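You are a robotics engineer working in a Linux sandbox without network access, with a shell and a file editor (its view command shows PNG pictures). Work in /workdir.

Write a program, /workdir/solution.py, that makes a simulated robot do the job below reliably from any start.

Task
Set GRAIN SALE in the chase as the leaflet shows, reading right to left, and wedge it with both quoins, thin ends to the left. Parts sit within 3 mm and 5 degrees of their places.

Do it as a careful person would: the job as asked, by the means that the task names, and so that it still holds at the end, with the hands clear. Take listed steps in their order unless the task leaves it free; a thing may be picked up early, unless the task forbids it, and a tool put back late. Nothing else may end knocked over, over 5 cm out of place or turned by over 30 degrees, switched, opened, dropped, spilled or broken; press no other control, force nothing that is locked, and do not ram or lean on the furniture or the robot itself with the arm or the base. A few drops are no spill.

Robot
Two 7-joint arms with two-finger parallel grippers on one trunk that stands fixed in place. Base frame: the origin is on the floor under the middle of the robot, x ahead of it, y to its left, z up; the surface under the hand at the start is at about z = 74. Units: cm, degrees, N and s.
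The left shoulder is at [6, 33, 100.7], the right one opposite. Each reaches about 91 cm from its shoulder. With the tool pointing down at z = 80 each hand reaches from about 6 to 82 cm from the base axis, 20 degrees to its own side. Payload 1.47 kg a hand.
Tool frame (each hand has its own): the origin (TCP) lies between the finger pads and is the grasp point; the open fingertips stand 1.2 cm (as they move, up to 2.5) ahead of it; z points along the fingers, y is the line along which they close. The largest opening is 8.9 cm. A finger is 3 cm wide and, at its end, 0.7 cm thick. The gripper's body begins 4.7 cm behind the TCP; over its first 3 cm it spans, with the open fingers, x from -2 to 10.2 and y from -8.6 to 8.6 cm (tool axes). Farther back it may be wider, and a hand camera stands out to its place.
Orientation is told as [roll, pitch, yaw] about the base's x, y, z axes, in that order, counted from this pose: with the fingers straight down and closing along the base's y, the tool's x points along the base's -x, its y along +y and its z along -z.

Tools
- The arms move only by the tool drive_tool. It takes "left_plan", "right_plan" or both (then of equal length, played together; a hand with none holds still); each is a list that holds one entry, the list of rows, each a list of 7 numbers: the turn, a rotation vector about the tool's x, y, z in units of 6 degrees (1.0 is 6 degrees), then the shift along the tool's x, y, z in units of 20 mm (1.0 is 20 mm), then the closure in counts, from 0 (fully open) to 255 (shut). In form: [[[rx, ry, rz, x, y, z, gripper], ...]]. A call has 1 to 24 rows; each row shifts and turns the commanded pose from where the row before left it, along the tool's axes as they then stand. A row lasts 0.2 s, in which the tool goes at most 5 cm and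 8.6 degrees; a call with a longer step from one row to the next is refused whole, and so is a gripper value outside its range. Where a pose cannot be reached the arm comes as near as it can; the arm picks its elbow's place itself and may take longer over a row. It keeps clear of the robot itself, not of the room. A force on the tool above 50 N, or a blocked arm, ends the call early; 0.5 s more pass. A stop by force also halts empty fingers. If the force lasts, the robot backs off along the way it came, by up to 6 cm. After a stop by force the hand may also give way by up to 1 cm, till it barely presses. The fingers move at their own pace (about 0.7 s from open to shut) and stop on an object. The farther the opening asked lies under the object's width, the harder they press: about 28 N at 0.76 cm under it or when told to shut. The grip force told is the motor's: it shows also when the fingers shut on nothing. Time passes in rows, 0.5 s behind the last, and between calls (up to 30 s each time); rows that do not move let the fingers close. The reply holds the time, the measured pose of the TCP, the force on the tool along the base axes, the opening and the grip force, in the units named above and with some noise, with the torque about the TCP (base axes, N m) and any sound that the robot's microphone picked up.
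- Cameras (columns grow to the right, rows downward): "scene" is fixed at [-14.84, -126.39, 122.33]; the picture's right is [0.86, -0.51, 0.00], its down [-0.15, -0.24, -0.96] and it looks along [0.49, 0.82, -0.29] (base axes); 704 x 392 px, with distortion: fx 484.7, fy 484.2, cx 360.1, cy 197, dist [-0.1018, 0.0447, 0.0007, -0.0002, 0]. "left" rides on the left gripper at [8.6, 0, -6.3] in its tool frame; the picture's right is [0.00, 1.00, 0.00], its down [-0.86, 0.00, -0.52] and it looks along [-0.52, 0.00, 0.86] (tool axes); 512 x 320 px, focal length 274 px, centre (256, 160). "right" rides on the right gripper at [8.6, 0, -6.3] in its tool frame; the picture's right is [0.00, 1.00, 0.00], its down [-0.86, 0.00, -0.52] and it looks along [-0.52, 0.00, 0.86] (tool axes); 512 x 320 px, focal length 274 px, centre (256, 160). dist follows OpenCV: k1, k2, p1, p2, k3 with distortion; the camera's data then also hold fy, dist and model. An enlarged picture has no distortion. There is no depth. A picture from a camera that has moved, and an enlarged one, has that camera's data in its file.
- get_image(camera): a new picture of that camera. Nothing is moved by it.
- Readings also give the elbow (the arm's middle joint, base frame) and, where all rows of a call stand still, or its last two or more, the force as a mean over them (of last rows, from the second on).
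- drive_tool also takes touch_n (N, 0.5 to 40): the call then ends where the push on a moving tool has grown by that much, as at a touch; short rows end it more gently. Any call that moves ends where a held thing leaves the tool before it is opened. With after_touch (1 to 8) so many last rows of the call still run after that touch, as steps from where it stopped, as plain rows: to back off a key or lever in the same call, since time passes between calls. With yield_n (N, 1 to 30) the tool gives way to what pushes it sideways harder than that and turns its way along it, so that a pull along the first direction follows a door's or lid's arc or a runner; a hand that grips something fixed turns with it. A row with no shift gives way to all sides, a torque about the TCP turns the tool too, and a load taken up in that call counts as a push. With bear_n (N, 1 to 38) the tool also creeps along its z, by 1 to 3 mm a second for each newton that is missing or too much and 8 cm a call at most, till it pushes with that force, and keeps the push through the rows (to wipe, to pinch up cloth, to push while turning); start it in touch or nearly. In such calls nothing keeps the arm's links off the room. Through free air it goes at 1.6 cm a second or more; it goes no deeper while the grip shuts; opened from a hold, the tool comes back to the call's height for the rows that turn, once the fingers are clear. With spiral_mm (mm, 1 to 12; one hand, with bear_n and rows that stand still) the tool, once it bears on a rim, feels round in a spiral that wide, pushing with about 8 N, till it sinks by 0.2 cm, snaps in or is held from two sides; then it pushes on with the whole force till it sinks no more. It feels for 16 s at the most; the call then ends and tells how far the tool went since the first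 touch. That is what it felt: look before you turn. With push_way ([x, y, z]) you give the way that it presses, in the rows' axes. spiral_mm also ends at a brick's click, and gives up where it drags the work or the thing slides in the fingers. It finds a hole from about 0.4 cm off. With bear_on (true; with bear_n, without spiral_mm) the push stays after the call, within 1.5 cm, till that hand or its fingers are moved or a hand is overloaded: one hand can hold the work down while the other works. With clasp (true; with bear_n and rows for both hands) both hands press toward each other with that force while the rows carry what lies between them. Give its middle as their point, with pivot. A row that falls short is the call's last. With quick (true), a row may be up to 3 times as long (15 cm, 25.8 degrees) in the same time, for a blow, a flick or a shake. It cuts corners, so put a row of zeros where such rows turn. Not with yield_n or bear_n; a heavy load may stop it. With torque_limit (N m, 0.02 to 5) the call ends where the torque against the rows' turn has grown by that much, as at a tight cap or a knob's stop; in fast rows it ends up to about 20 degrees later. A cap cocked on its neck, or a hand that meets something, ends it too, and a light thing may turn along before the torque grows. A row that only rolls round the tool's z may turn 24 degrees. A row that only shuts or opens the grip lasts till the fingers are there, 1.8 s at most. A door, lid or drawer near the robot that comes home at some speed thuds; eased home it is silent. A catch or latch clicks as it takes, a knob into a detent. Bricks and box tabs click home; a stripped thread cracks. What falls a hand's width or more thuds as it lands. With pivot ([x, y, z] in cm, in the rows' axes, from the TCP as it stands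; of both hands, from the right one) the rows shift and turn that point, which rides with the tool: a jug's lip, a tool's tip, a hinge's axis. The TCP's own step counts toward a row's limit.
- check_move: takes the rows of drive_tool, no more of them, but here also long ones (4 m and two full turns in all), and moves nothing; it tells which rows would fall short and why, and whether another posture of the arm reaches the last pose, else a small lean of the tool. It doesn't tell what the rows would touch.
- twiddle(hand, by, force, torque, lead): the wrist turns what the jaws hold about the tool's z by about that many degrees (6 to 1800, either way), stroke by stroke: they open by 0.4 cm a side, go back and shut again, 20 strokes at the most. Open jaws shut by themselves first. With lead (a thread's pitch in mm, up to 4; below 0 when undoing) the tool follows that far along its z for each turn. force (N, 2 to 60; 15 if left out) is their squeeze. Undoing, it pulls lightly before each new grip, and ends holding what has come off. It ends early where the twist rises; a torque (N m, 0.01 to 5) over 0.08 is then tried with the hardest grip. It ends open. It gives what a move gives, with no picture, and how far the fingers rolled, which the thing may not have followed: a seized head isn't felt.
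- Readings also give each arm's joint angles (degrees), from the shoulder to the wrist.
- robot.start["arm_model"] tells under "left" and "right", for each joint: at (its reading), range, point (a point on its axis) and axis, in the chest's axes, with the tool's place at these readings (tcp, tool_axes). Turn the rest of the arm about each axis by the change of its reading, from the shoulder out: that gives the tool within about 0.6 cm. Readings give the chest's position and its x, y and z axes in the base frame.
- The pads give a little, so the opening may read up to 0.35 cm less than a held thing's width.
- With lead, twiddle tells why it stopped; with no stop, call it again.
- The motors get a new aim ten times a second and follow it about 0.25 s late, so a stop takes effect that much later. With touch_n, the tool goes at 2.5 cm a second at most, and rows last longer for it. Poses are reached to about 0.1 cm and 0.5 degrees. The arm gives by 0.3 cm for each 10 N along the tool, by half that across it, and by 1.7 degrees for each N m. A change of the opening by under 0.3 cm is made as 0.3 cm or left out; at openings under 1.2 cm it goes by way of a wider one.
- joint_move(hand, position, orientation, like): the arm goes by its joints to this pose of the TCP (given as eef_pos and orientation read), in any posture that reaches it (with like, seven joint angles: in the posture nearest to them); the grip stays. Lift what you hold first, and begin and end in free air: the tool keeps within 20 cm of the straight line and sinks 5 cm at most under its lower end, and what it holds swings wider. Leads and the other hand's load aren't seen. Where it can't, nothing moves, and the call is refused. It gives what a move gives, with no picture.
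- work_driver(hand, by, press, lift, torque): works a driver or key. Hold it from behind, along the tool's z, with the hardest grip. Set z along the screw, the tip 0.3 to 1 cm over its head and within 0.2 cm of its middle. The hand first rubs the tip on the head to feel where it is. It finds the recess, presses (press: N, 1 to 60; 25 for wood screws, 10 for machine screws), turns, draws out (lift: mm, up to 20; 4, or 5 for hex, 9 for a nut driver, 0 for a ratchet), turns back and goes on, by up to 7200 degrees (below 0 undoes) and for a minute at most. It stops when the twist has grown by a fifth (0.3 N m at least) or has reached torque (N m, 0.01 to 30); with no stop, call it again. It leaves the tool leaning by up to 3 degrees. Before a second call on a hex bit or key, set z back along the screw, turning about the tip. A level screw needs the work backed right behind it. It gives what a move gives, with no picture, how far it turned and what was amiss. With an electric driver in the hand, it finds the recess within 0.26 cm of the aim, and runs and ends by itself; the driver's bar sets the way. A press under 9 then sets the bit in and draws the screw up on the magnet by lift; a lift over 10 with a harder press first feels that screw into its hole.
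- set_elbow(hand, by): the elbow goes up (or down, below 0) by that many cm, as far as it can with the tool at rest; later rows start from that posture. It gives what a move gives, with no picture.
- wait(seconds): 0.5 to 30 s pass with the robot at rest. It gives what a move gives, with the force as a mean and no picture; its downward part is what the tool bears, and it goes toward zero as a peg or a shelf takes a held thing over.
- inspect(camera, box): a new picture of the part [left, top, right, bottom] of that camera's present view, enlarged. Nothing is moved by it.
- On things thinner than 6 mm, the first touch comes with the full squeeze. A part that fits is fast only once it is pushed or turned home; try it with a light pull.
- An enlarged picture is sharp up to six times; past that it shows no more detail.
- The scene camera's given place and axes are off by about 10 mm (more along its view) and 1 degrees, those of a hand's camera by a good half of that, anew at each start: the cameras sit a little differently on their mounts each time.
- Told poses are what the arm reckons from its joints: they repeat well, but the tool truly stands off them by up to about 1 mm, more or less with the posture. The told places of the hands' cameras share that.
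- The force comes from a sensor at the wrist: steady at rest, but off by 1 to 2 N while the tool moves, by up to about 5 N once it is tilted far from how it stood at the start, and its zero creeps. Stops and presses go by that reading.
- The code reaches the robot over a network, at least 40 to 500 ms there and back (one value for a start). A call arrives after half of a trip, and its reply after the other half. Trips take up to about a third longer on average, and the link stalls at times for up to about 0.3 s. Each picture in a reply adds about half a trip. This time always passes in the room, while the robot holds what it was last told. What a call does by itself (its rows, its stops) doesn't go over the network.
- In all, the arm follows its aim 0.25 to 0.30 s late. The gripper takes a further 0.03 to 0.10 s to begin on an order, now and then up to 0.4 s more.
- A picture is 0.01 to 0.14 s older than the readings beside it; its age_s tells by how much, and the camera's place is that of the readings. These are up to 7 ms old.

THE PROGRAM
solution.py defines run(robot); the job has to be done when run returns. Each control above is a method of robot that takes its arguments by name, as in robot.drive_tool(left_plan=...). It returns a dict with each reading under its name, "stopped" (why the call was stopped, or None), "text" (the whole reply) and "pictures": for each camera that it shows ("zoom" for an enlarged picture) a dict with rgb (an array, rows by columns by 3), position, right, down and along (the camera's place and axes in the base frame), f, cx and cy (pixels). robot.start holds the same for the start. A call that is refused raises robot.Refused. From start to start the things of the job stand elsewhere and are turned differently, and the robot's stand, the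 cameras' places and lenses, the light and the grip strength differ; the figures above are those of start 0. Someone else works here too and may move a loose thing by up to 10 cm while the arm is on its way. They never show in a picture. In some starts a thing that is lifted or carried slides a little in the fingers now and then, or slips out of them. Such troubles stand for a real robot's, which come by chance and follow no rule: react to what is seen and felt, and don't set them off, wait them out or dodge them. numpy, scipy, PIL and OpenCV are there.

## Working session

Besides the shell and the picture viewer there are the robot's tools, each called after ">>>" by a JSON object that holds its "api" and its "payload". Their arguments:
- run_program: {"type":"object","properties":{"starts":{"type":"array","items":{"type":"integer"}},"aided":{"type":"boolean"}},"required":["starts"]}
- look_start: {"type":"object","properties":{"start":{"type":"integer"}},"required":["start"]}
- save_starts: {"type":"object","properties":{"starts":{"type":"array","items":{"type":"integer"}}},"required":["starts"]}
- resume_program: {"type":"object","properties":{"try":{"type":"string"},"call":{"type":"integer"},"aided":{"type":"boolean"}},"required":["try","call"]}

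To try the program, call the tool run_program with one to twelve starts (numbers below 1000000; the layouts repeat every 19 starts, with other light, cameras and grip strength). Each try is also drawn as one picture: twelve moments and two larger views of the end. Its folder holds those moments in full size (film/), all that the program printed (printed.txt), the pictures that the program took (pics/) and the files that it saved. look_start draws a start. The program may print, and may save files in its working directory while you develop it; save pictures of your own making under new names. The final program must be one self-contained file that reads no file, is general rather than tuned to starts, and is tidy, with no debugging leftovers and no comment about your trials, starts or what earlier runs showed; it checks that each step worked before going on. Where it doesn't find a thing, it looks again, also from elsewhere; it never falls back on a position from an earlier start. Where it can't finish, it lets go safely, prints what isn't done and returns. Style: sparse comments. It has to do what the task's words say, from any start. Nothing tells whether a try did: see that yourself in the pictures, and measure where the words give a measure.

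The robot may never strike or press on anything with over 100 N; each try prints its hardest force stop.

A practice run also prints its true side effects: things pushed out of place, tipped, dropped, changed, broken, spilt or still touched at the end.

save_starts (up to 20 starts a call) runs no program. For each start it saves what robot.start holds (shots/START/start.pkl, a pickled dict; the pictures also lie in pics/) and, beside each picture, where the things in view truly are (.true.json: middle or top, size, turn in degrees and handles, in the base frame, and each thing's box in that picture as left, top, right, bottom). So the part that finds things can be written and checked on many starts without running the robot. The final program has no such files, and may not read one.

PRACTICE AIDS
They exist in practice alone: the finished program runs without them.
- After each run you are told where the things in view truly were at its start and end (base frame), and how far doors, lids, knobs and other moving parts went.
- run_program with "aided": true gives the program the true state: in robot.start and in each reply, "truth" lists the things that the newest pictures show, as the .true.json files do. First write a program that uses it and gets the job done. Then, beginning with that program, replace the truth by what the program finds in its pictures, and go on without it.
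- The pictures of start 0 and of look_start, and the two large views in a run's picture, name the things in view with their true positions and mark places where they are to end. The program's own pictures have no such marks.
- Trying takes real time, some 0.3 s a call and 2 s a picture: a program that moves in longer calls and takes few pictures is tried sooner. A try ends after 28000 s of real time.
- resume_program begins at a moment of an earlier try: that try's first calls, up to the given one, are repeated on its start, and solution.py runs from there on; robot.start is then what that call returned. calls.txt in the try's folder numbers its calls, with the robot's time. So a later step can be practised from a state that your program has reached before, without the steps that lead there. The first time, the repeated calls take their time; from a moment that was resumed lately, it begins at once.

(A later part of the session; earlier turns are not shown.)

View /tmp/a.png

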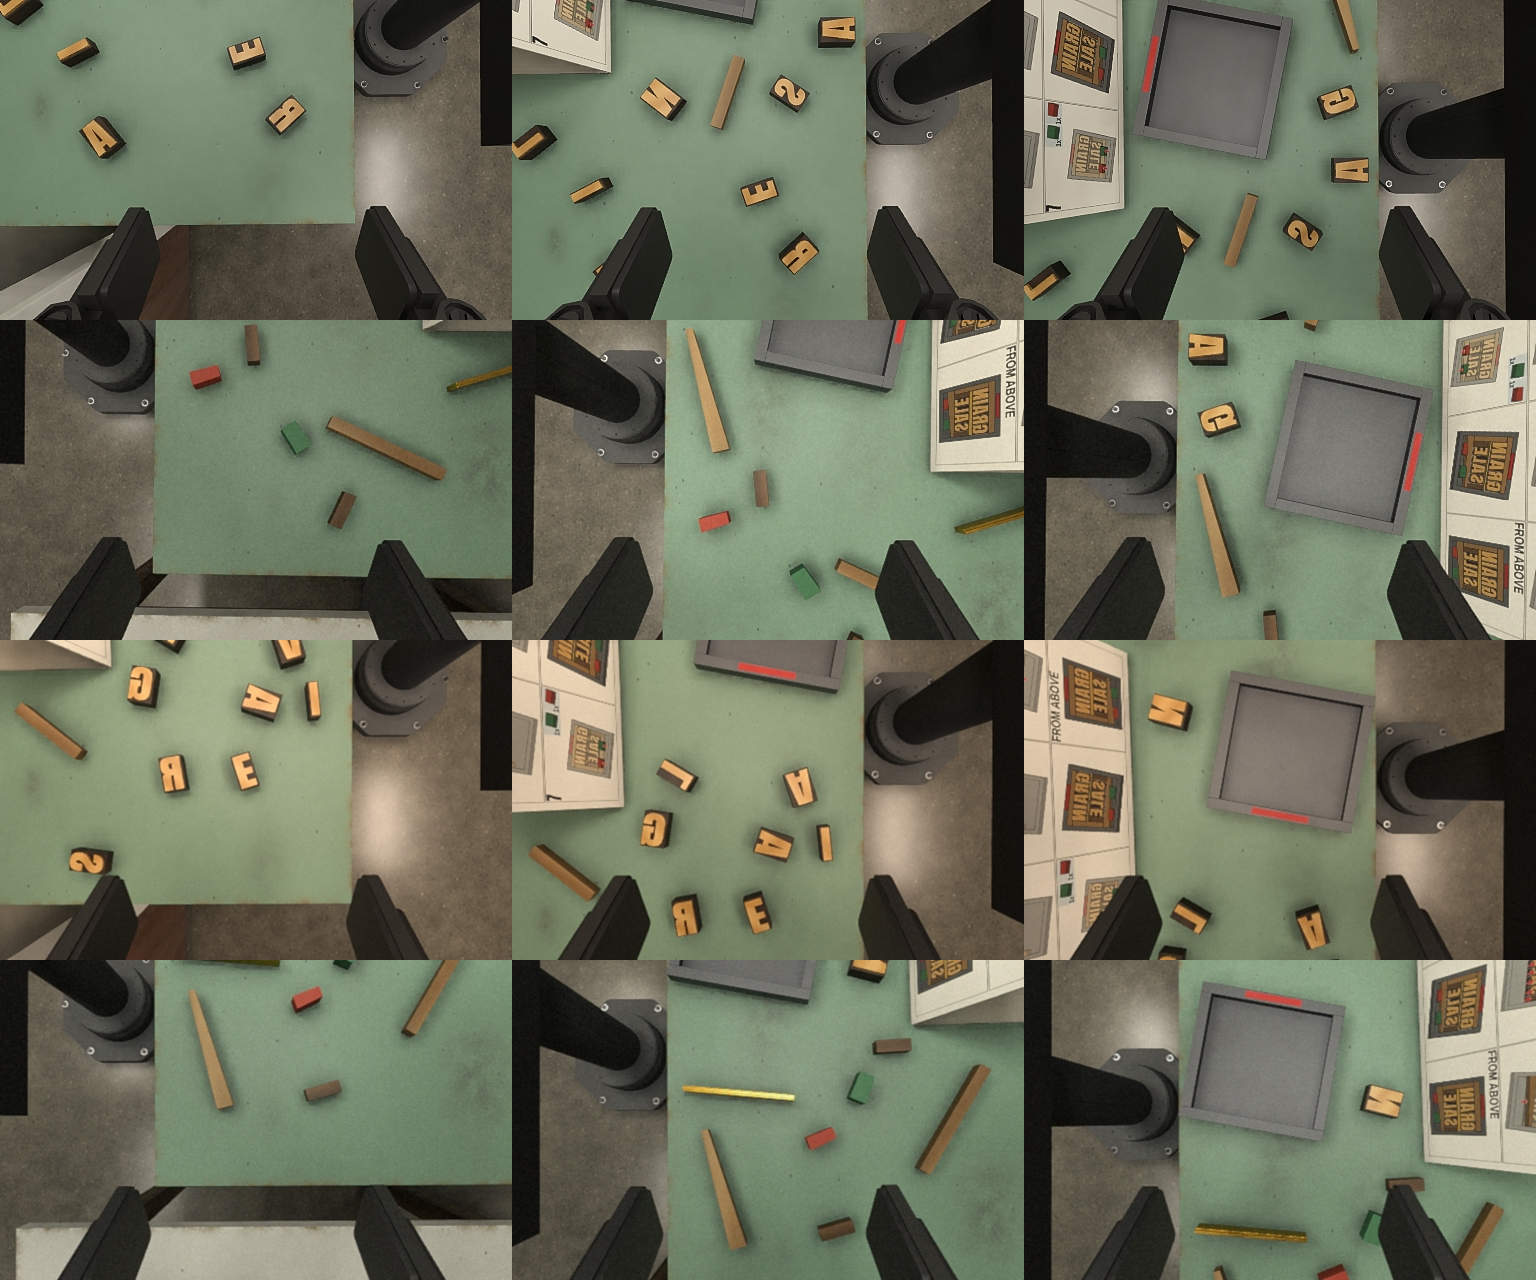

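View /tmp/b.png

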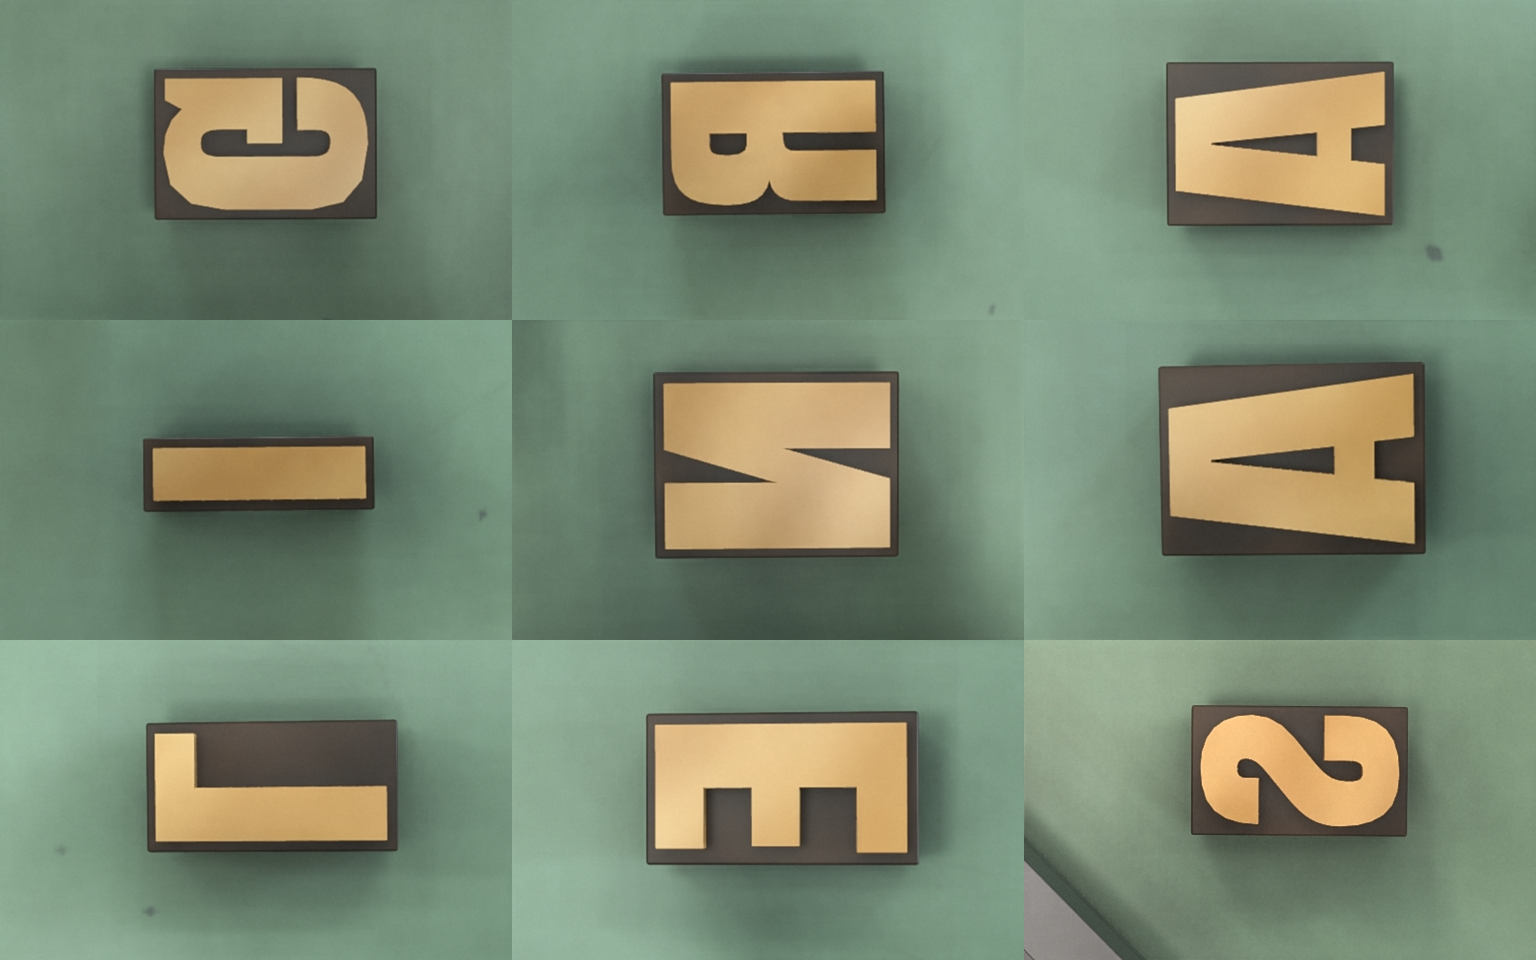

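```bash
cd /workdir; cat > dev/glyph.py <<'E'
import pickle,cv2,numpy as np
from scipy.ndimage import map_coordinates as mc
L,T=pickle.load(open('runs/007_start0/log.pkl','rb'))
W=dict(g=3.4,r=3.2,a=3.6,i=1.6,n=3.8,l=2.6,e=2.8,s=3.0)
yaws=[-87,102,-138,112,-90,155,1,-155,-131]
out={};ims=[]
for p,yaw in zip([p for p in L if p['tag'].startswith('top')],yaws):
    k=p['tag'].split()[2]; im=p['rgb'].astype(np.float32)
    K=4; big=cv2.resize(cv2.GaussianBlur(im,(0,0),.7),None,fx=K,fy=K,interpolation=cv2.INTER_CUBIC)
    r=big[...,0]
    blk=((big[...,1]-big[...,0])<12).astype(np.uint8)
    n,lab,st,cen=cv2.connectedComponentsWithStats(blk); j=lab[160*K,265*K] or 1+np.argmax(st[1:,4])
    c=max(cv2.findContours((lab==j).astype(np.uint8),cv2.RETR_EXTERNAL,cv2.CHAIN_APPROX_NONE)[0],key=len)
    rb=cv2.minAreaRect(c)
    g=((r>150)&(lab==j)).astype(np.uint8)
    cs,_=cv2.findContours(g,cv2.RETR_CCOMP,cv2.CHAIN_APPROX_NONE); cs=[c for c in cs if len(c)>100]
    ang=np.radians((rb[2]+45)%90-45); ex=np.array([np.cos(ang),np.sin(ang)]); ey=np.array([-ex[1],ex[0]])
    allp=np.vstack(cs)[:,0].astype(float); a=allp@ex; b=allp@ey
    ca,cb=(a.max()+a.min())/2,(b.max()+b.min())/2
    sc=max(rb[1])/5.0*1.014
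    print(k,'block',np.round(np.sort(rb[1])/max(rb[1])*5,3),'glyph',round((b.max()-b.min())/sc,3),round((a.max()-a.min())/sc,3),'off',round((ca-np.array(rb[0])@ex)/sc,3),round((cb-np.array(rb[0])@ey)/sc,3))
    sg=-1 if abs(yaw)>90 else 1
    polys=[]
    for c in cs:
        q=cv2.approxPolyDP(c,.022*sc,True)[:,0].astype(float)
        x=sg*(q@ey-cb)/(b.max()-b.min())*(W[k]-.4); y=sg*(q@ex-ca)/(a.max()-a.min())*4.6
        polys.append(np.round(np.c_[x,y]*100).astype(int))
    out.setdefault(k.upper(),polys)
    o=np.zeros((520,420),np.uint8); cv2.fillPoly(o,[q*[1,-1]+[210,260] for q in polys],255); ims.append(o)
for k,v in out.items(): print(k,[' '.join(map(str,q.ravel())) for q in v])
cv2.imwrite('/tmp/a.png',cv2.resize(np.hstack(ims),None,fx=.4,fy=.4,interpolation=cv2.INTER_AREA))
E
python3 dev/glyph.py; python3 -c "
import pickle,cv2,numpy as np
L,T=pickle.load(open(f'runs/007_start0/log.pkl','rb'))
z=[p['rgb'][40:260,100:412] for p in L if p['tag'] in ('red','green','rule','foot')]
cv2.imwrite('/tmp/b.png',np.vstack([np.hstack(z[i:i+4]) for i in (0,4,8)])[...,::-1])
"
```

```text
g block [3.426 5.   ] glyph 2.886 4.472 off 0.007 -0.014
r block [3.247 5.   ] glyph 2.709 4.502 off -0.004 -0.022
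a block [3.61 5.  ] glyph 3.09 4.515 off -0.007 -0.006
i block [1.657 5.   ] glyph 1.101 4.502 off 0.013 -0.019
n block [3.839 5.   ] glyph 3.306 4.508 off 0.017 -0.001
a block [3.625 5.   ] glyph 3.105 4.516 off -0.031 0.007
l block [2.756 5.   ] glyph 2.138 4.524 off -0.034 -0.065
e block [2.831 5.   ] glyph 2.337 4.544 off -0.036 -0.02
s block [3.279 5.   ] glyph 2.41 4.324 off -0.036 -0.172
G ['-71 221 -105 203 -126 181 -137 160 -144 133 -149 74 -33 72 -30 125 -25 139 -17 145 -5 147 12 145 22 138 31 119 29 -116 22 -138 8 -146 -8 -147 -21 -143 -32 -124 -33 -45 -29 -41 -3 -41 -1 -39 -3 36 -148 37 -149 -224 -101 -225 -80 -190 -54 -212 -17 -226 22 -230 91 -215 135 -168 148 -102 150 105 134 172 83 216 5 230 -34 229']
R ['138 -229 138 228 -61 228 -92 219 -104 212 -125 188 -132 168 -139 133 -139 80 -130 45 -117 26 -89 11 -118 -8 -130 -38 -131 -228 -20 -229 -19 -41 -9 -25 19 -20 24 -25 25 -228', '20 145 23 138 22 63 12 59 -14 62 -22 70 -27 82 -29 108 -25 132 -20 140 -12 144']
A ['158 -229 160 -223 102 228 -103 229 -159 -227 -47 -229 -37 -156 32 -156 35 -159 43 -229', '-25 -81 -27 -69 -3 141 1 149 5 137 26 -79 23 -81']
I ['56 -230 59 -226 60 227 56 230 -57 228 -59 -227 -56 -230']
N ['-168 229 -168 -228 -34 -228 33 -11 36 -228 168 -228 169 226 27 227 -34 21 -34 228']
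L ['-108 -229 106 -228 108 229 2 228 0 -147 -5 -151 -106 -149 -110 -153 -110 -226']
E ['118 -229 116 228 -112 229 -113 143 -110 138 -4 141 -1 138 -1 55 -107 53 -108 -32 -1 -34 1 -137 -119 -139 -120 -229']
S ['44 227 9 230 -35 227 -72 215 -98 194 -114 168 -122 139 -126 103 -124 95 -21 95 -19 130 -12 141 11 144 24 137 27 129 25 113 11 91 -74 19 -100 -8 -118 -36 -127 -63 -130 -92 -127 -136 -117 -169 -102 -194 -81 -213 -46 -226 -12 -230 30 -228 74 -216 98 -200 114 -178 127 -138 130 -105 127 -56 27 -56 24 -65 23 -126 20 -136 11 -144 -7 -146 -17 -141 -23 -131 -23 -91 -13 -67 6 -45 70 7 105 41 125 80 130 111 127 143 116 177 100 198 80 213']
```

View /tmp/a.png

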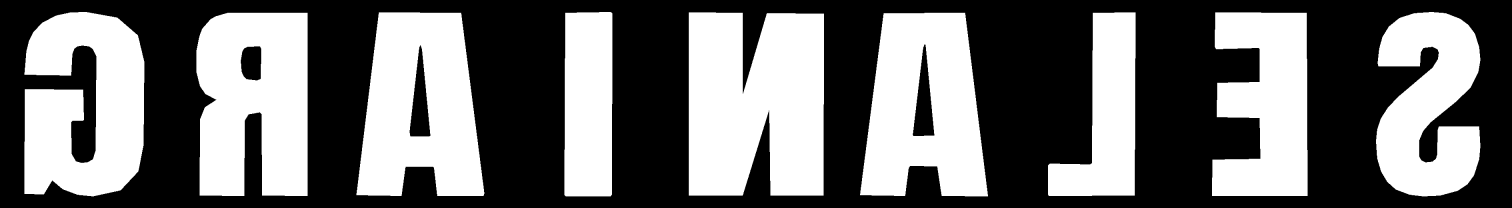

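View /tmp/b.png

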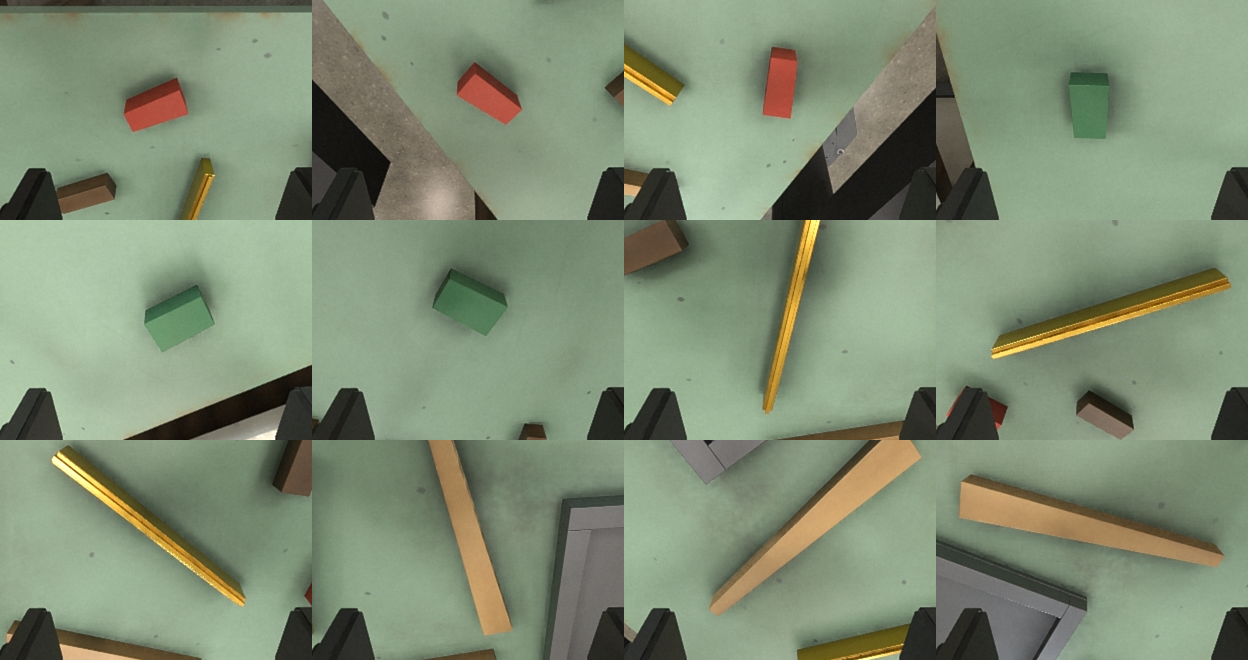

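```bash
cd /workdir; python3 -c "
import pickle,numpy as np
from scipy.spatial.transform import Rotation as Rot
np.set_printoptions(precision=3,suppress=True)
for s in (17,1):
  L,T=pickle.load(open(f'runs/007_start{s}/log.pkl','rb'))
  for p in L:
    if p['tag'] in('cal','survey') and (s==17 or p['hand']=='left'):
        d=p['R'].T@(p['position']-p['tcp']); Rc=p['R'].T@np.c_[p['right'],p['down'],p['along']]
        print(s,p['hand'],p['tag'],d,p['position']-p['tcp']-p['R']@[8.55,0,-6.28],Rc[:,2],Rc[:,0])
"
```

```text
17 left survey [ 8.681 -0.108 -6.19 ] [ 0.108 -0.159 -0.009] [-0.518  0.     0.855] [-0.001  1.    -0.001]
17 left survey [ 8.667 -0.116 -6.187] [ 0.115 -0.149 -0.019] [-0.519  0.     0.855] [ 0.  1. -0.]
17 left survey [ 8.627 -0.126 -6.231] [ 0.125 -0.092 -0.002] [-0.517  0.     0.856] [-0.  1. -0.]
17 left cal [ 8.506 -0.055 -6.26 ] [ 0.039 -0.059 -0.02 ] [-0.517  0.001  0.856] [ 0.001  1.    -0.   ]
17 left cal [ 8.691 -0.1   -6.27 ] [ 0.089 -0.148 -0.01 ] [-0.518  0.     0.855] [0.002 1.    0.001]
17 left cal [ 8.726  0.051 -6.245] [ 0.171 -0.064 -0.035] [-0.517 -0.     0.856] [-0.  1.  0.]
17 left cal [ 8.555  0.107 -6.245] [ 0.107 -0.004 -0.035] [-0.517  0.002  0.856] [ 0.002  1.    -0.001]
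17 left cal [ 8.494  0.038 -6.24 ] [ 0.058 -0.034 -0.04 ] [-0.517  0.     0.856] [-0.001  1.    -0.   ]
17 right survey [ 8.533  0.05  -6.344] [ 0.05  -0.047  0.046] [-0.517  0.     0.856] [-0.001  1.    -0.001]
17 right survey [ 8.562  0.09  -6.347] [ 0.09  -0.024  0.063] [-0.516  0.001  0.857] [ 0.     1.    -0.001]
17 right survey [ 8.605  0.081 -6.347] [0.081 0.013 0.086] [-0.517 -0.     0.856] [0.001 1.    0.001]
17 right cal [ 8.557 -0.063 -6.31 ] [-0.    -0.064  0.03 ] [-0.518  0.001  0.856] [-0.001  1.    -0.002]
17 right cal [ 8.549  0.028 -6.345] [0.028 0.002 0.065] [-0.516  0.001  0.857] [ 0.001  1.    -0.001]
17 right cal [ 8.69   0.073 -6.3  ] [ 0.147 -0.058  0.02 ] [-0.517 -0.002  0.856] [-0.001  1.     0.002]
17 right cal [ 8.69  -0.057 -6.345] [ 0.071 -0.133  0.065] [-0.518 -0.     0.855] [0.001 1.    0.001]
17 right cal [ 8.616 -0.094 -6.325] [ 0.059 -0.099  0.045] [-0.518  0.     0.856] [0.001 1.    0.   ]
1 left survey [ 8.714 -0.122 -6.171] [ 0.122 -0.197 -0.008] [-0.519 -0.002  0.855] [-0.001  1.     0.001]
1 left survey [ 8.658 -0.079 -6.222] [ 0.079 -0.123  0.006] [-0.516 -0.001  0.856] [0.001 1.    0.002]
1 left survey [ 8.643 -0.127 -6.223] [ 0.127 -0.11  -0.001] [-0.517 -0.     0.856] [0.002 1.    0.001]
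1 left cal [ 8.515 -0.08  -6.24 ] [ 0.032 -0.081 -0.04 ] [-0.517  0.002  0.856] [ 0.003  1.    -0.   ]
1 left cal [ 8.701 -0.104 -6.325] [ 0.099 -0.154  0.045] [-0.517  0.     0.856] [ 0.001  1.    -0.   ]
1 left cal [ 8.717  0.102 -6.225] [ 0.163 -0.108 -0.055] [-0.516 -0.     0.856] [0.001 1.    0.   ]
1 left cal [ 8.538  0.108 -6.225] [ 0.107 -0.016 -0.055] [-0.517  0.001  0.856] [ 0.     1.    -0.001]
1 left cal [ 8.504  0.028 -6.25 ] [ 0.046 -0.028 -0.03 ] [-0.517  0.001  0.856] [ 0.001  1.    -0.   ]
```

```bash
cd /workdir; ls; ls dev runs; cat dev/arm0.py; cat dev/e3.py; python3 dev/glyph.py
```

```text
dev
lay.py
mont.py
pics
reach.py
rect.py
runs
shots
solution.py
start0
dev:
arm0.py
e1.py
e2.py
e3.py
glyph.py
xlib.py

runs:
002_start1
003_start0
004_start0
005_start0
006_start0
006_start5
007_start0
007_start1
007_start15
007_start17
import numpy as np, cv2, pickle, re
from scipy.spatial.transform import Rotation as Rot
DOWN=np.diag([-1.,1,-1])
def rot(axis,a): return Rot.from_euler(axis,a,degrees=True).as_matrix()
def tool_axes(yaw,tilt=0.): return rot('z',yaw)@rot('y',tilt)@DOWN
def wrap(a): return (a+180)%360-180
def tip(w): return 2.54-5.47+np.sqrt(5.47**2-((w-1.8)/2)**2)
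LOG=[]
class Arm:
    def __init__(s,robot,name):
        s.robot,s.name=robot,name; s.side=1 if name=='left' else -1
        s.shoulder=np.array([6,33.*s.side,100.7]); s.r=robot.start
        s.p,s.R=s.measured(); s.yaw=s.r[name+'_orientation'][2]; s.tilt=0.; s.opening=8.9
    def measured(s):
        return np.array(s.r[s.name+'_eef_pos'],float),rot('xyz',s.r[s.name+'_orientation'])@DOWN
    def unwind(s,p,yaw):
        az=np.degrees(np.arctan2(p[1]-s.shoulder[1],p[0]-s.shoulder[0]))
        return az+s.side*((s.side*(yaw-az)+5)%360-5)
    def go(s,p=None,yaw=None,tilt=None,opening=None,step=4.5,turn=8.4,hold=0,d=None,**kw):
        p=s.p.copy() if p is None else np.array(p,float)
        if d is not None: p=p+d
        yaw=s.yaw if yaw is None else s.unwind(p,yaw); tilt=s.tilt if tilt is None else tilt
        if opening is not None: s.opening=opening
        g=float(np.clip(255*(1-s.opening/8.9),0,255))
        ang=np.hypot(yaw-s.yaw,tilt-s.tilt)
        if ang>40: turn=20; kw['quick']=True
        n=int(max(1,np.ceil(np.linalg.norm(p-s.p)/step-1e-6),np.ceil(ang/turn)))
        P=[(s.p+(p-s.p)*k/n,tool_axes(s.yaw+(yaw-s.yaw)*k/n,s.tilt+(tilt-s.tilt)*k/n)) for k in range(1,n+1)]
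        P+=[P[-1]]*hold
        for i in range(0,len(P),24):
            rows=[];q,Q=s.p,s.R
            for a,A in P[i:i+24]:
                rows.append([float(v) for v in [*Rot.from_matrix(Q.T@A).as_rotvec(degrees=True)/6,*(Q.T@(a-q)/2),g]]); q,Q=a,A
            s.r=s.robot.drive_tool(**{s.name+'_plan':[rows]},**kw)
            m,M=s.measured()
            if s.r['stopped']:
                u=(q-s.p)/max(np.linalg.norm(q-s.p),1e-6); s.p=s.p+u*((m-s.p)@u); break
            s.p,s.R=q,Q
            e=np.linalg.norm(m-q); ea=np.degrees(Rot.from_matrix(Q.T@M).magnitude())
            if e>.2 or ea>1: print('short',s.name,np.round(q,1),round(yaw),tilt,round(e,2),round(ea,1),s.r[s.name+'_joint angles'],s.r['text'].split('\n')[-1][:200])
        s.yaw,s.tilt=yaw,tilt
        return s.r['stopped']
    def pic(s,tag,box=None):
        r=s.robot.get_image(camera=s.name) if box is None else s.robot.inspect(camera=s.name,box=box)
        p=dict(list(r['pictures'].values())[0]); p['tag']=tag; p['hand']=s.name; p['tcp'],p['R']=s.measured(); p['w']=s.r[s.name+'_gripper_width']; p['j']=s.r[s.name+'_joint angles']
        LOG.append(p); return p
    def park(s):
        s.go([s.p[0],s.p[1],max(s.p[2],92)]); s.go([34,s.side*42,100],s.side*90,0)
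def save(extra=None): pickle.dump((LOG,extra),open('log.pkl','wb'))
def run(robot):
    T=robot.start['truth']
    if isinstance(T,dict): T=T.get('things',T)
    c=np.array(T[0]['centre'])
    A={n:Arm(robot,n) for n in('left','right')}
    A['right'].park()
    for n in('left','right'):
        a=A[n]
        for y in (48,28,8):
            a.go([55,a.side*(y+4),104],a.side*90,31,opening=8.9,hold=1); a.pic('survey')
        r=c[:2]-a.shoulder[:2]; d=np.linalg.norm(r); az=np.degrees(np.arctan2(r[1],r[0])); r/=d
        q=a.shoulder[:2]+r*min(d-3,63)
        for dy,z,sh in((30,93,0),(120,93,0),(210,93,0),(300,93,0),(330,85,-4)):
            a.go([*(q+r*sh),z],az+a.side*dy,0,hold=1); a.pic('cal'); print(n,dy,a.r[n+'_joint angles'],a.r['time'])
        for t in T[1:]:
            p=np.array(t['centre'])
            if (p[1]>0)!=(a.side>0): continue
            r=p[:2]-a.shoulder[:2]; d=np.linalg.norm(r); az=np.degrees(np.arctan2(r[1],r[0])); r/=d
            yaw=t['yaw']+(90 if 'short' in t['name'] else 0)
            if abs(wrap(yaw))>90: yaw+=180
            if d>67: yaw=az+a.side*20; p[:2]=a.shoulder[:2]+r*67
            a.go([p[0],p[1],85],yaw,0,hold=1); a.pic(t['name'])
            if c[0]==48.9 and ('letter' in t['name']):
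                a.go([p[0]-4.1*-np.cos(np.radians(yaw)),p[1]+4.1*np.sin(np.radians(yaw)),88],yaw,31,hold=1); a.pic('top '+t['name'],[256-74,160-46,256+74,160+46]); a.go(tilt=0)
        if c[0]==48.9:
            if n=='left': L=[('Lshoulder',(31.3+1.3,4.8+.6),91),('Lshoulder2',(31.3-1.3,4.8+.6),91)]
            else: L=[('red',(30.4,-40.45),0),('green',(51.7,-56.7),0),('quad',(39.9,-46.9),0),('rule',(44.3,-38.2),0),('foot',(42.2,-25.1),0),('table',(50,-48),0)]
            for nm,p,yaw in L:
                a.go([*p,85],yaw,0,hold=1,opening=8.9); a.pic(nm)
                if nm in('red','green','rule','foot','quad'):
                    a.go(yaw=yaw-120,hold=1); a.pic(nm); a.go(yaw=yaw-240,hold=1); a.pic(nm)
                a.go([*p,79.2],opening=0,step=1.5,hold=1)
                a.go(d=[0,0,-3],step=.125,touch_n=2); print(nm,a.measured()[0][2]-76.44); a.go(d=[0,0,6])
        a.park()
    save(T)
g block [3.426 5.   ] glyph 2.886 4.472 off 0.007 -0.014
r block [3.247 5.   ] glyph 2.709 4.502 off -0.004 -0.022
a block [3.61 5.  ] glyph 3.09 4.515 off -0.007 -0.006
i block [1.657 5.   ] glyph 1.101 4.502 off 0.013 -0.019
n block [3.839 5.   ] glyph 3.306 4.508 off 0.017 -0.001
a block [3.625 5.   ] glyph 3.105 4.516 off -0.031 0.007
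l block [2.756 5.   ] glyph 2.138 4.524 off -0.034 -0.065
e block [2.831 5.   ] glyph 2.337 4.544 off -0.036 -0.02
s block [3.279 5.   ] glyph 2.41 4.324 off -0.036 -0.172
G ['-71 221 -105 203 -126 181 -137 160 -144 133 -149 74 -33 72 -30 125 -25 139 -17 145 -5 147 12 145 22 138 31 119 29 -116 22 -138 8 -146 -8 -147 -21 -143 -32 -124 -33 -45 -29 -41 -3 -41 -1 -39 -3 36 -148 37 -149 -224 -101 -225 -80 -190 -54 -212 -17 -226 22 -230 91 -215 135 -168 148 -102 150 105 134 172 83 216 5 230 -34 229']
R ['138 -229 138 228 -61 228 -92 219 -104 212 -125 188 -132 168 -139 133 -139 80 -130 45 -117 26 -89 11 -118 -8 -130 -38 -131 -228 -20 -229 -19 -41 -9 -25 19 -20 24 -25 25 -228', '20 145 23 138 22 63 12 59 -14 62 -22 70 -27 82 -29 108 -25 132 -20 140 -12 144']
A ['158 -229 160 -223 102 228 -103 229 -159 -227 -47 -229 -37 -156 32 -156 35 -159 43 -229', '-25 -81 -27 -69 -3 141 1 149 5 137 26 -79 23 -81']
I ['56 -230 59 -226 60 227 56 230 -57 228 -59 -227 -56 -230']
N ['-168 229 -168 -228 -34 -228 33 -11 36 -228 168 -228 169 226 27 227 -34 21 -34 228']
L ['-108 -229 106 -228 108 229 2 228 0 -147 -5 -151 -106 -149 -110 -153 -110 -226']
E ['118 -229 116 228 -112 229 -113 143 -110 138 -4 141 -1 138 -1 55 -107 53 -108 -32 -1 -34 1 -137 -119 -139 -120 -229']
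S ['44 227 9 230 -35 227 -72 215 -98 194 -114 168 -122 139 -126 103 -124 95 -21 95 -19 130 -12 141 11 144 24 137 27 129 25 113 11 91 -74 19 -100 -8 -118 -36 -127 -63 -130 -92 -127 -136 -117 -169 -102 -194 -81 -213 -46 -226 -12 -230 30 -228 74 -216 98 -200 114 -178 127 -138 130 -105 127 -56 27 -56 24 -65 23 -126 20 -136 11 -144 -7 -146 -17 -141 -23 -131 -23 -91 -13 -67 6 -45 70 7 105 41 125 80 130 111 127 143 116 177 100 198 80 213']
```

View /workdir/start0/pics/000_scene.png

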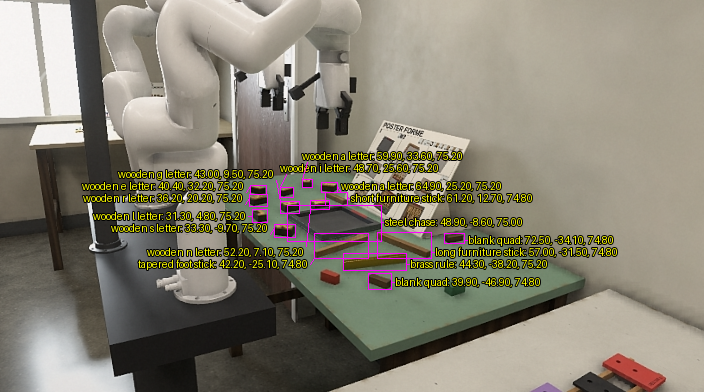

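```bash
cd /workdir; ls pics; cat mont.py; cat dev/glyph.py | head -60; python3 -c "
import pickle
for s in (0,1,15,17):
    L,T=pickle.load(open(f'runs/007_start{s}/log.pkl','rb'))
    print(s,[(i,p['hand'][0],p['tag'].replace('wooden ','').replace(' letter','')) for i,p in enumerate(L)])
print(T)
"
```

```text
import pickle,numpy as np,cv2
ims=[]
for s in range(19):
    st=pickle.load(open(f'shots/{s}/start.pkl','rb'))
    im=st['pictures']['scene']['rgb'].copy()
    im=cv2.resize(im,(704,392))
    cv2.putText(im,str(s),(10,30),0,1,(255,0,0),2)
    ims.append(im)
ims.append(ims[0]*0)
for k in range(0,20,6):
    g=ims[k:k+6]
    while len(g)<6:g.append(ims[0]*0)
    cv2.imwrite(f'/tmp/m{k}.png',np.vstack([np.hstack(g[i:i+2]) for i in (0,2,4)])[...,::-1])
import pickle,cv2,numpy as np
from scipy.ndimage import map_coordinates as mc
L,T=pickle.load(open('runs/007_start0/log.pkl','rb'))
W=dict(g=3.4,r=3.2,a=3.6,i=1.6,n=3.8,l=2.6,e=2.8,s=3.0)
yaws=[-87,102,-138,112,-90,155,1,-155,-131]
out={};ims=[]
for p,yaw in zip([p for p in L if p['tag'].startswith('top')],yaws):
    k=p['tag'].split()[2]; im=p['rgb'].astype(np.float32)
    K=4; big=cv2.resize(cv2.GaussianBlur(im,(0,0),.7),None,fx=K,fy=K,interpolation=cv2.INTER_CUBIC)
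    r=big[...,0]
    blk=((big[...,1]-big[...,0])<12).astype(np.uint8)
    n,lab,st,cen=cv2.connectedComponentsWithStats(blk); j=lab[160*K,265*K] or 1+np.argmax(st[1:,4])
    c=max(cv2.findContours((lab==j).astype(np.uint8),cv2.RETR_EXTERNAL,cv2.CHAIN_APPROX_NONE)[0],key=len)
    rb=cv2.minAreaRect(c)
    g=((r>150)&(lab==j)).astype(np.uint8)
    cs,_=cv2.findContours(g,cv2.RETR_CCOMP,cv2.CHAIN_APPROX_NONE); cs=[c for c in cs if len(c)>100]
    ang=np.radians((rb[2]+45)%90-45); ex=np.array([np.cos(ang),np.sin(ang)]); ey=np.array([-ex[1],ex[0]])
    allp=np.vstack(cs)[:,0].astype(float); a=allp@ex; b=allp@ey
    ca,cb=(a.max()+a.min())/2,(b.max()+b.min())/2
    sc=max(rb[1])/5.0*1.014
    print(k,'block',np.round(np.sort(rb[1])/max(rb[1])*5,3),'glyph',round((b.max()-b.min())/sc,3),round((a.max()-a.min())/sc,3),'off',round((ca-np.array(rb[0])@ex)/sc,3),round((cb-np.array(rb[0])@ey)/sc,3))
    sg=-1 if abs(yaw)>90 else 1
    polys=[]
    for c in cs:
        q=cv2.approxPolyDP(c,.022*sc,True)[:,0].astype(float)
        x=sg*(q@ey-cb)/(b.max()-b.min())*(W[k]-.4); y=sg*(q@ex-ca)/(a.max()-a.min())*4.6
        polys.append(np.round(np.c_[x,y]*100).astype(int))
    out.setdefault(k.upper(),polys)
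    o=np.zeros((520,420),np.uint8); cv2.fillPoly(o,[q*[1,-1]+[210,260] for q in polys],255); ims.append(o)
for k,v in out.items(): print(k,[' '.join(map(str,q.ravel())) for q in v])
cv2.imwrite('/tmp/a.png',cv2.resize(np.hstack(ims),None,fx=.4,fy=.4,interpolation=cv2.INTER_AREA))
0 [(0, 'l', 'survey'), (1, 'l', 'survey'), (2, 'l', 'survey'), (3, 'l', 'cal'), (4, 'l', 'cal'), (5, 'l', 'cal'), (6, 'l', 'cal'), (7, 'l', 'cal'), (8, 'l', 'short furniture stick'), (9, 'l', 'g'), (10, 'l', 'top g'), (11, 'l', 'r'), (12, 'l', 'top r'), (13, 'l', 'a'), (14, 'l', 'top a'), (15, 'l', 'i'), (16, 'l', 'top i'), (17, 'l', 'n'), (18, 'l', 'top n'), (19, 'l', 'a'), (20, 'l', 'top a'), (21, 'l', 'l'), (22, 'l', 'top l'), (23, 'l', 'e'), (24, 'l', 'top e'), (25, 'l', 'Lshoulder'), (26, 'l', 'Lshoulder2'), (27, 'r', 'survey'), (28, 'r', 'survey'), (29, 'r', 'survey'), (30, 'r', 'cal'), (31, 'r', 'cal'), (32, 'r', 'cal'), (33, 'r', 'cal'), (34, 'r', 'cal'), (35, 'r', 'long furniture stick'), (36, 'r', 'brass rule'), (37, 'r', 'blank quad'), (38, 'r', 's'), (39, 'r', 'top s'), (40, 'r', 'blank quad'), (41, 'r', 'tapered foot stick'), (42, 'r', 'red'), (43, 'r', 'red'), (44, 'r', 'red'), (45, 'r', 'green'), (46, 'r', 'green'), (47, 'r', 'green'), (48, 'r', 'quad'), (49, 'r', 'quad'), (50, 'r', 'quad'), (51, 'r', 'rule'), (52, 'r', 'rule'), (53, 'r', 'rule'), (54, 'r', 'foot'), (55, 'r', 'foot'), (56, 'r', 'foot'), (57, 'r', 'table')]
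1 [(0, 'l', 'survey'), (1, 'l', 'survey'), (2, 'l', 'survey'), (3, 'l', 'cal'), (4, 'l', 'cal'), (5, 'l', 'cal'), (6, 'l', 'cal'), (7, 'l', 'cal'), (8, 'l', 'short furniture stick'), (9, 'l', 'g'), (10, 'l', 'r'), (11, 'l', 'a'), (12, 'l', 'i'), (13, 'l', 'n'), (14, 'l', 's'), (15, 'l', 'a'), (16, 'l', 'l'), (17, 'l', 'e'), (18, 'r', 'survey'), (19, 'r', 'survey'), (20, 'r', 'survey'), (21, 'r', 'cal'), (22, 'r', 'cal'), (23, 'r', 'cal'), (24, 'r', 'cal'), (25, 'r', 'cal'), (26, 'r', 'long furniture stick'), (27, 'r', 'brass rule'), (28, 'r', 'blank quad'), (29, 'r', 'blank quad'), (30, 'r', 'tapered foot stick')]
15 [(0, 'l', 'survey'), (1, 'l', 'survey'), (2, 'l', 'survey'), (3, 'l', 'cal'), (4, 'l', 'cal'), (5, 'l', 'cal'), (6, 'l', 'cal'), (7, 'l', 'cal'), (8, 'l', 'short furniture stick'), (9, 'l', 'g'), (10, 'l', 'r'), (11, 'l', 'a'), (12, 'l', 'i'), (13, 'l', 'n'), (14, 'l', 'blank quad'), (15, 'l', 's'), (16, 'l', 'a'), (17, 'l', 'l'), (18, 'l', 'e'), (19, 'r', 'survey'), (20, 'r', 'survey'), (21, 'r', 'survey'), (22, 'r', 'cal'), (23, 'r', 'cal'), (24, 'r', 'cal'), (25, 'r', 'cal'), (26, 'r', 'cal'), (27, 'r', 'long furniture stick'), (28, 'r', 'brass rule'), (29, 'r', 'blank quad'), (30, 'r', 'tapered foot stick')]
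17 [(0, 'l', 'survey'), (1, 'l', 'survey'), (2, 'l', 'survey'), (3, 'l', 'cal'), (4, 'l', 'cal'), (5, 'l', 'cal'), (6, 'l', 'cal'), (7, 'l', 'cal'), (8, 'l', 'short furniture stick'), (9, 'l', 'g'), (10, 'l', 'r'), (11, 'l', 'a'), (12, 'l', 'i'), (13, 'l', 's'), (14, 'l', 'a'), (15, 'l', 'l'), (16, 'l', 'e'), (17, 'r', 'survey'), (18, 'r', 'survey'), (19, 'r', 'survey'), (20, 'r', 'cal'), (21, 'r', 'cal'), (22, 'r', 'cal'), (23, 'r', 'cal'), (24, 'r', 'cal'), (25, 'r', 'long furniture stick'), (26, 'r', 'brass rule'), (27, 'r', 'n'), (28, 'r', 'blank quad'), (29, 'r', 'blank quad'), (30, 'r', 'tapered foot stick')]
[{'name': 'steel chase', 'centre': [52.7, 1.0, 75.0], 'size': [20.5, 19.4, 2.0], 'yaw': -10.0, 'tilt': 0, 'foot_top_z': [74.0, 76.0]}, {'name': 'long furniture stick', 'centre': [81.7, -27.4, 74.8], 'size': [17.4, 1.7, 1.6], 'yaw': 59.0, 'tilt': 0, 'foot_top_z': [74.0, 75.6]}, {'name': 'short furniture stick', 'centre': [83.4, 37.9, 74.8], 'size': [1.7, 10.7, 1.6], 'yaw': -128.0, 'tilt': 0, 'foot_top_z': [74.0, 75.6]}, {'name': 'brass rule', 'centre': [51.0, -23.5, 75.2], 'size': [15.7, 0.8, 2.3], 'yaw': -5.0, 'tilt': 0, 'foot_top_z': [74.0, 76.3]}, {'name': 'wooden g letter', 'centre': [70.1, 31.6, 75.2], 'size': [3.4, 5.0, 2.3], 'yaw': 171.0, 'tilt': 0, 'foot_top_z': [74.0, 76.3]}, {'name': 'wooden r letter', 'centre': [65.9, 44.0, 75.2], 'size': [3.2, 5.0, 2.3], 'yaw': -170.0, 'tilt': 0, 'foot_top_z': [74.0, 76.3]}, {'name': 'wooden a letter', 'centre': [53.5, 33.9, 75.2], 'size': [3.6, 5.0, 2.3], 'yaw': 71.0, 'tilt': 0, 'foot_top_z': [74.0, 76.3]}, {'name': 'wooden i letter', 'centre': [46.2, 33.7, 75.2], 'size': [1.6, 5.0, 2.3], 'yaw': 6.0, 'tilt': 0, 'foot_top_z': [74.0, 76.3]}, {'name': 'wooden n letter', 'centre': [69.7, -4.8, 75.2], 'size': [3.8, 5.0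, 2.3], 'yaw': 75.0, 'tilt': 0, 'foot_top_z': [74.0, 76.3]}, {'name': 'blank quad', 'centre': [73.1, -16.8, 74.8], 'size': [1.8, 5.0, 1.6], 'yaw': -87.0, 'tilt': 0, 'foot_top_z': [74.0, 75.6]}, {'name': 'wooden s letter', 'centre': [77.7, 56.3, 75.2], 'size': [3.0, 5.0, 2.3], 'yaw': 82.0, 'tilt': 0, 'foot_top_z': [74.0, 76.3]}, {'name': 'wooden a letter', 'centre': [49.7, 25.9, 75.2], 'size': [3.6, 5.0, 2.3], 'yaw': 18.0, 'tilt': 0, 'foot_top_z': [74.0, 76.3]}, {'name': 'wooden l letter', 'centre': [67.1, 24.1, 75.2], 'size': [2.6, 5.0, 2.3], 'yaw': -121.0, 'tilt': 0, 'foot_top_z': [74.0, 76.3]}, {'name': 'wooden e letter', 'centre': [55.8, 43.6, 75.2], 'size': [2.8, 5.0, 2.3], 'yaw': 18.0, 'tilt': 0, 'foot_top_z': [74.0, 76.3]}, {'name': 'blank quad', 'centre': [64.8, -43.1, 74.8], 'size': [1.8, 5.0, 1.6], 'yaw': 106.0, 'tilt': 0, 'foot_top_z': [74.0, 75.6]}, {'name': 'tapered foot stick', 'centre': [48.8, -37.0, 74.8], 'size': [17.4, 2.4, 1.6], 'yaw': 104.0, 'tilt': 0, 'foot_top_z': [74.0, 75.6]}]
```

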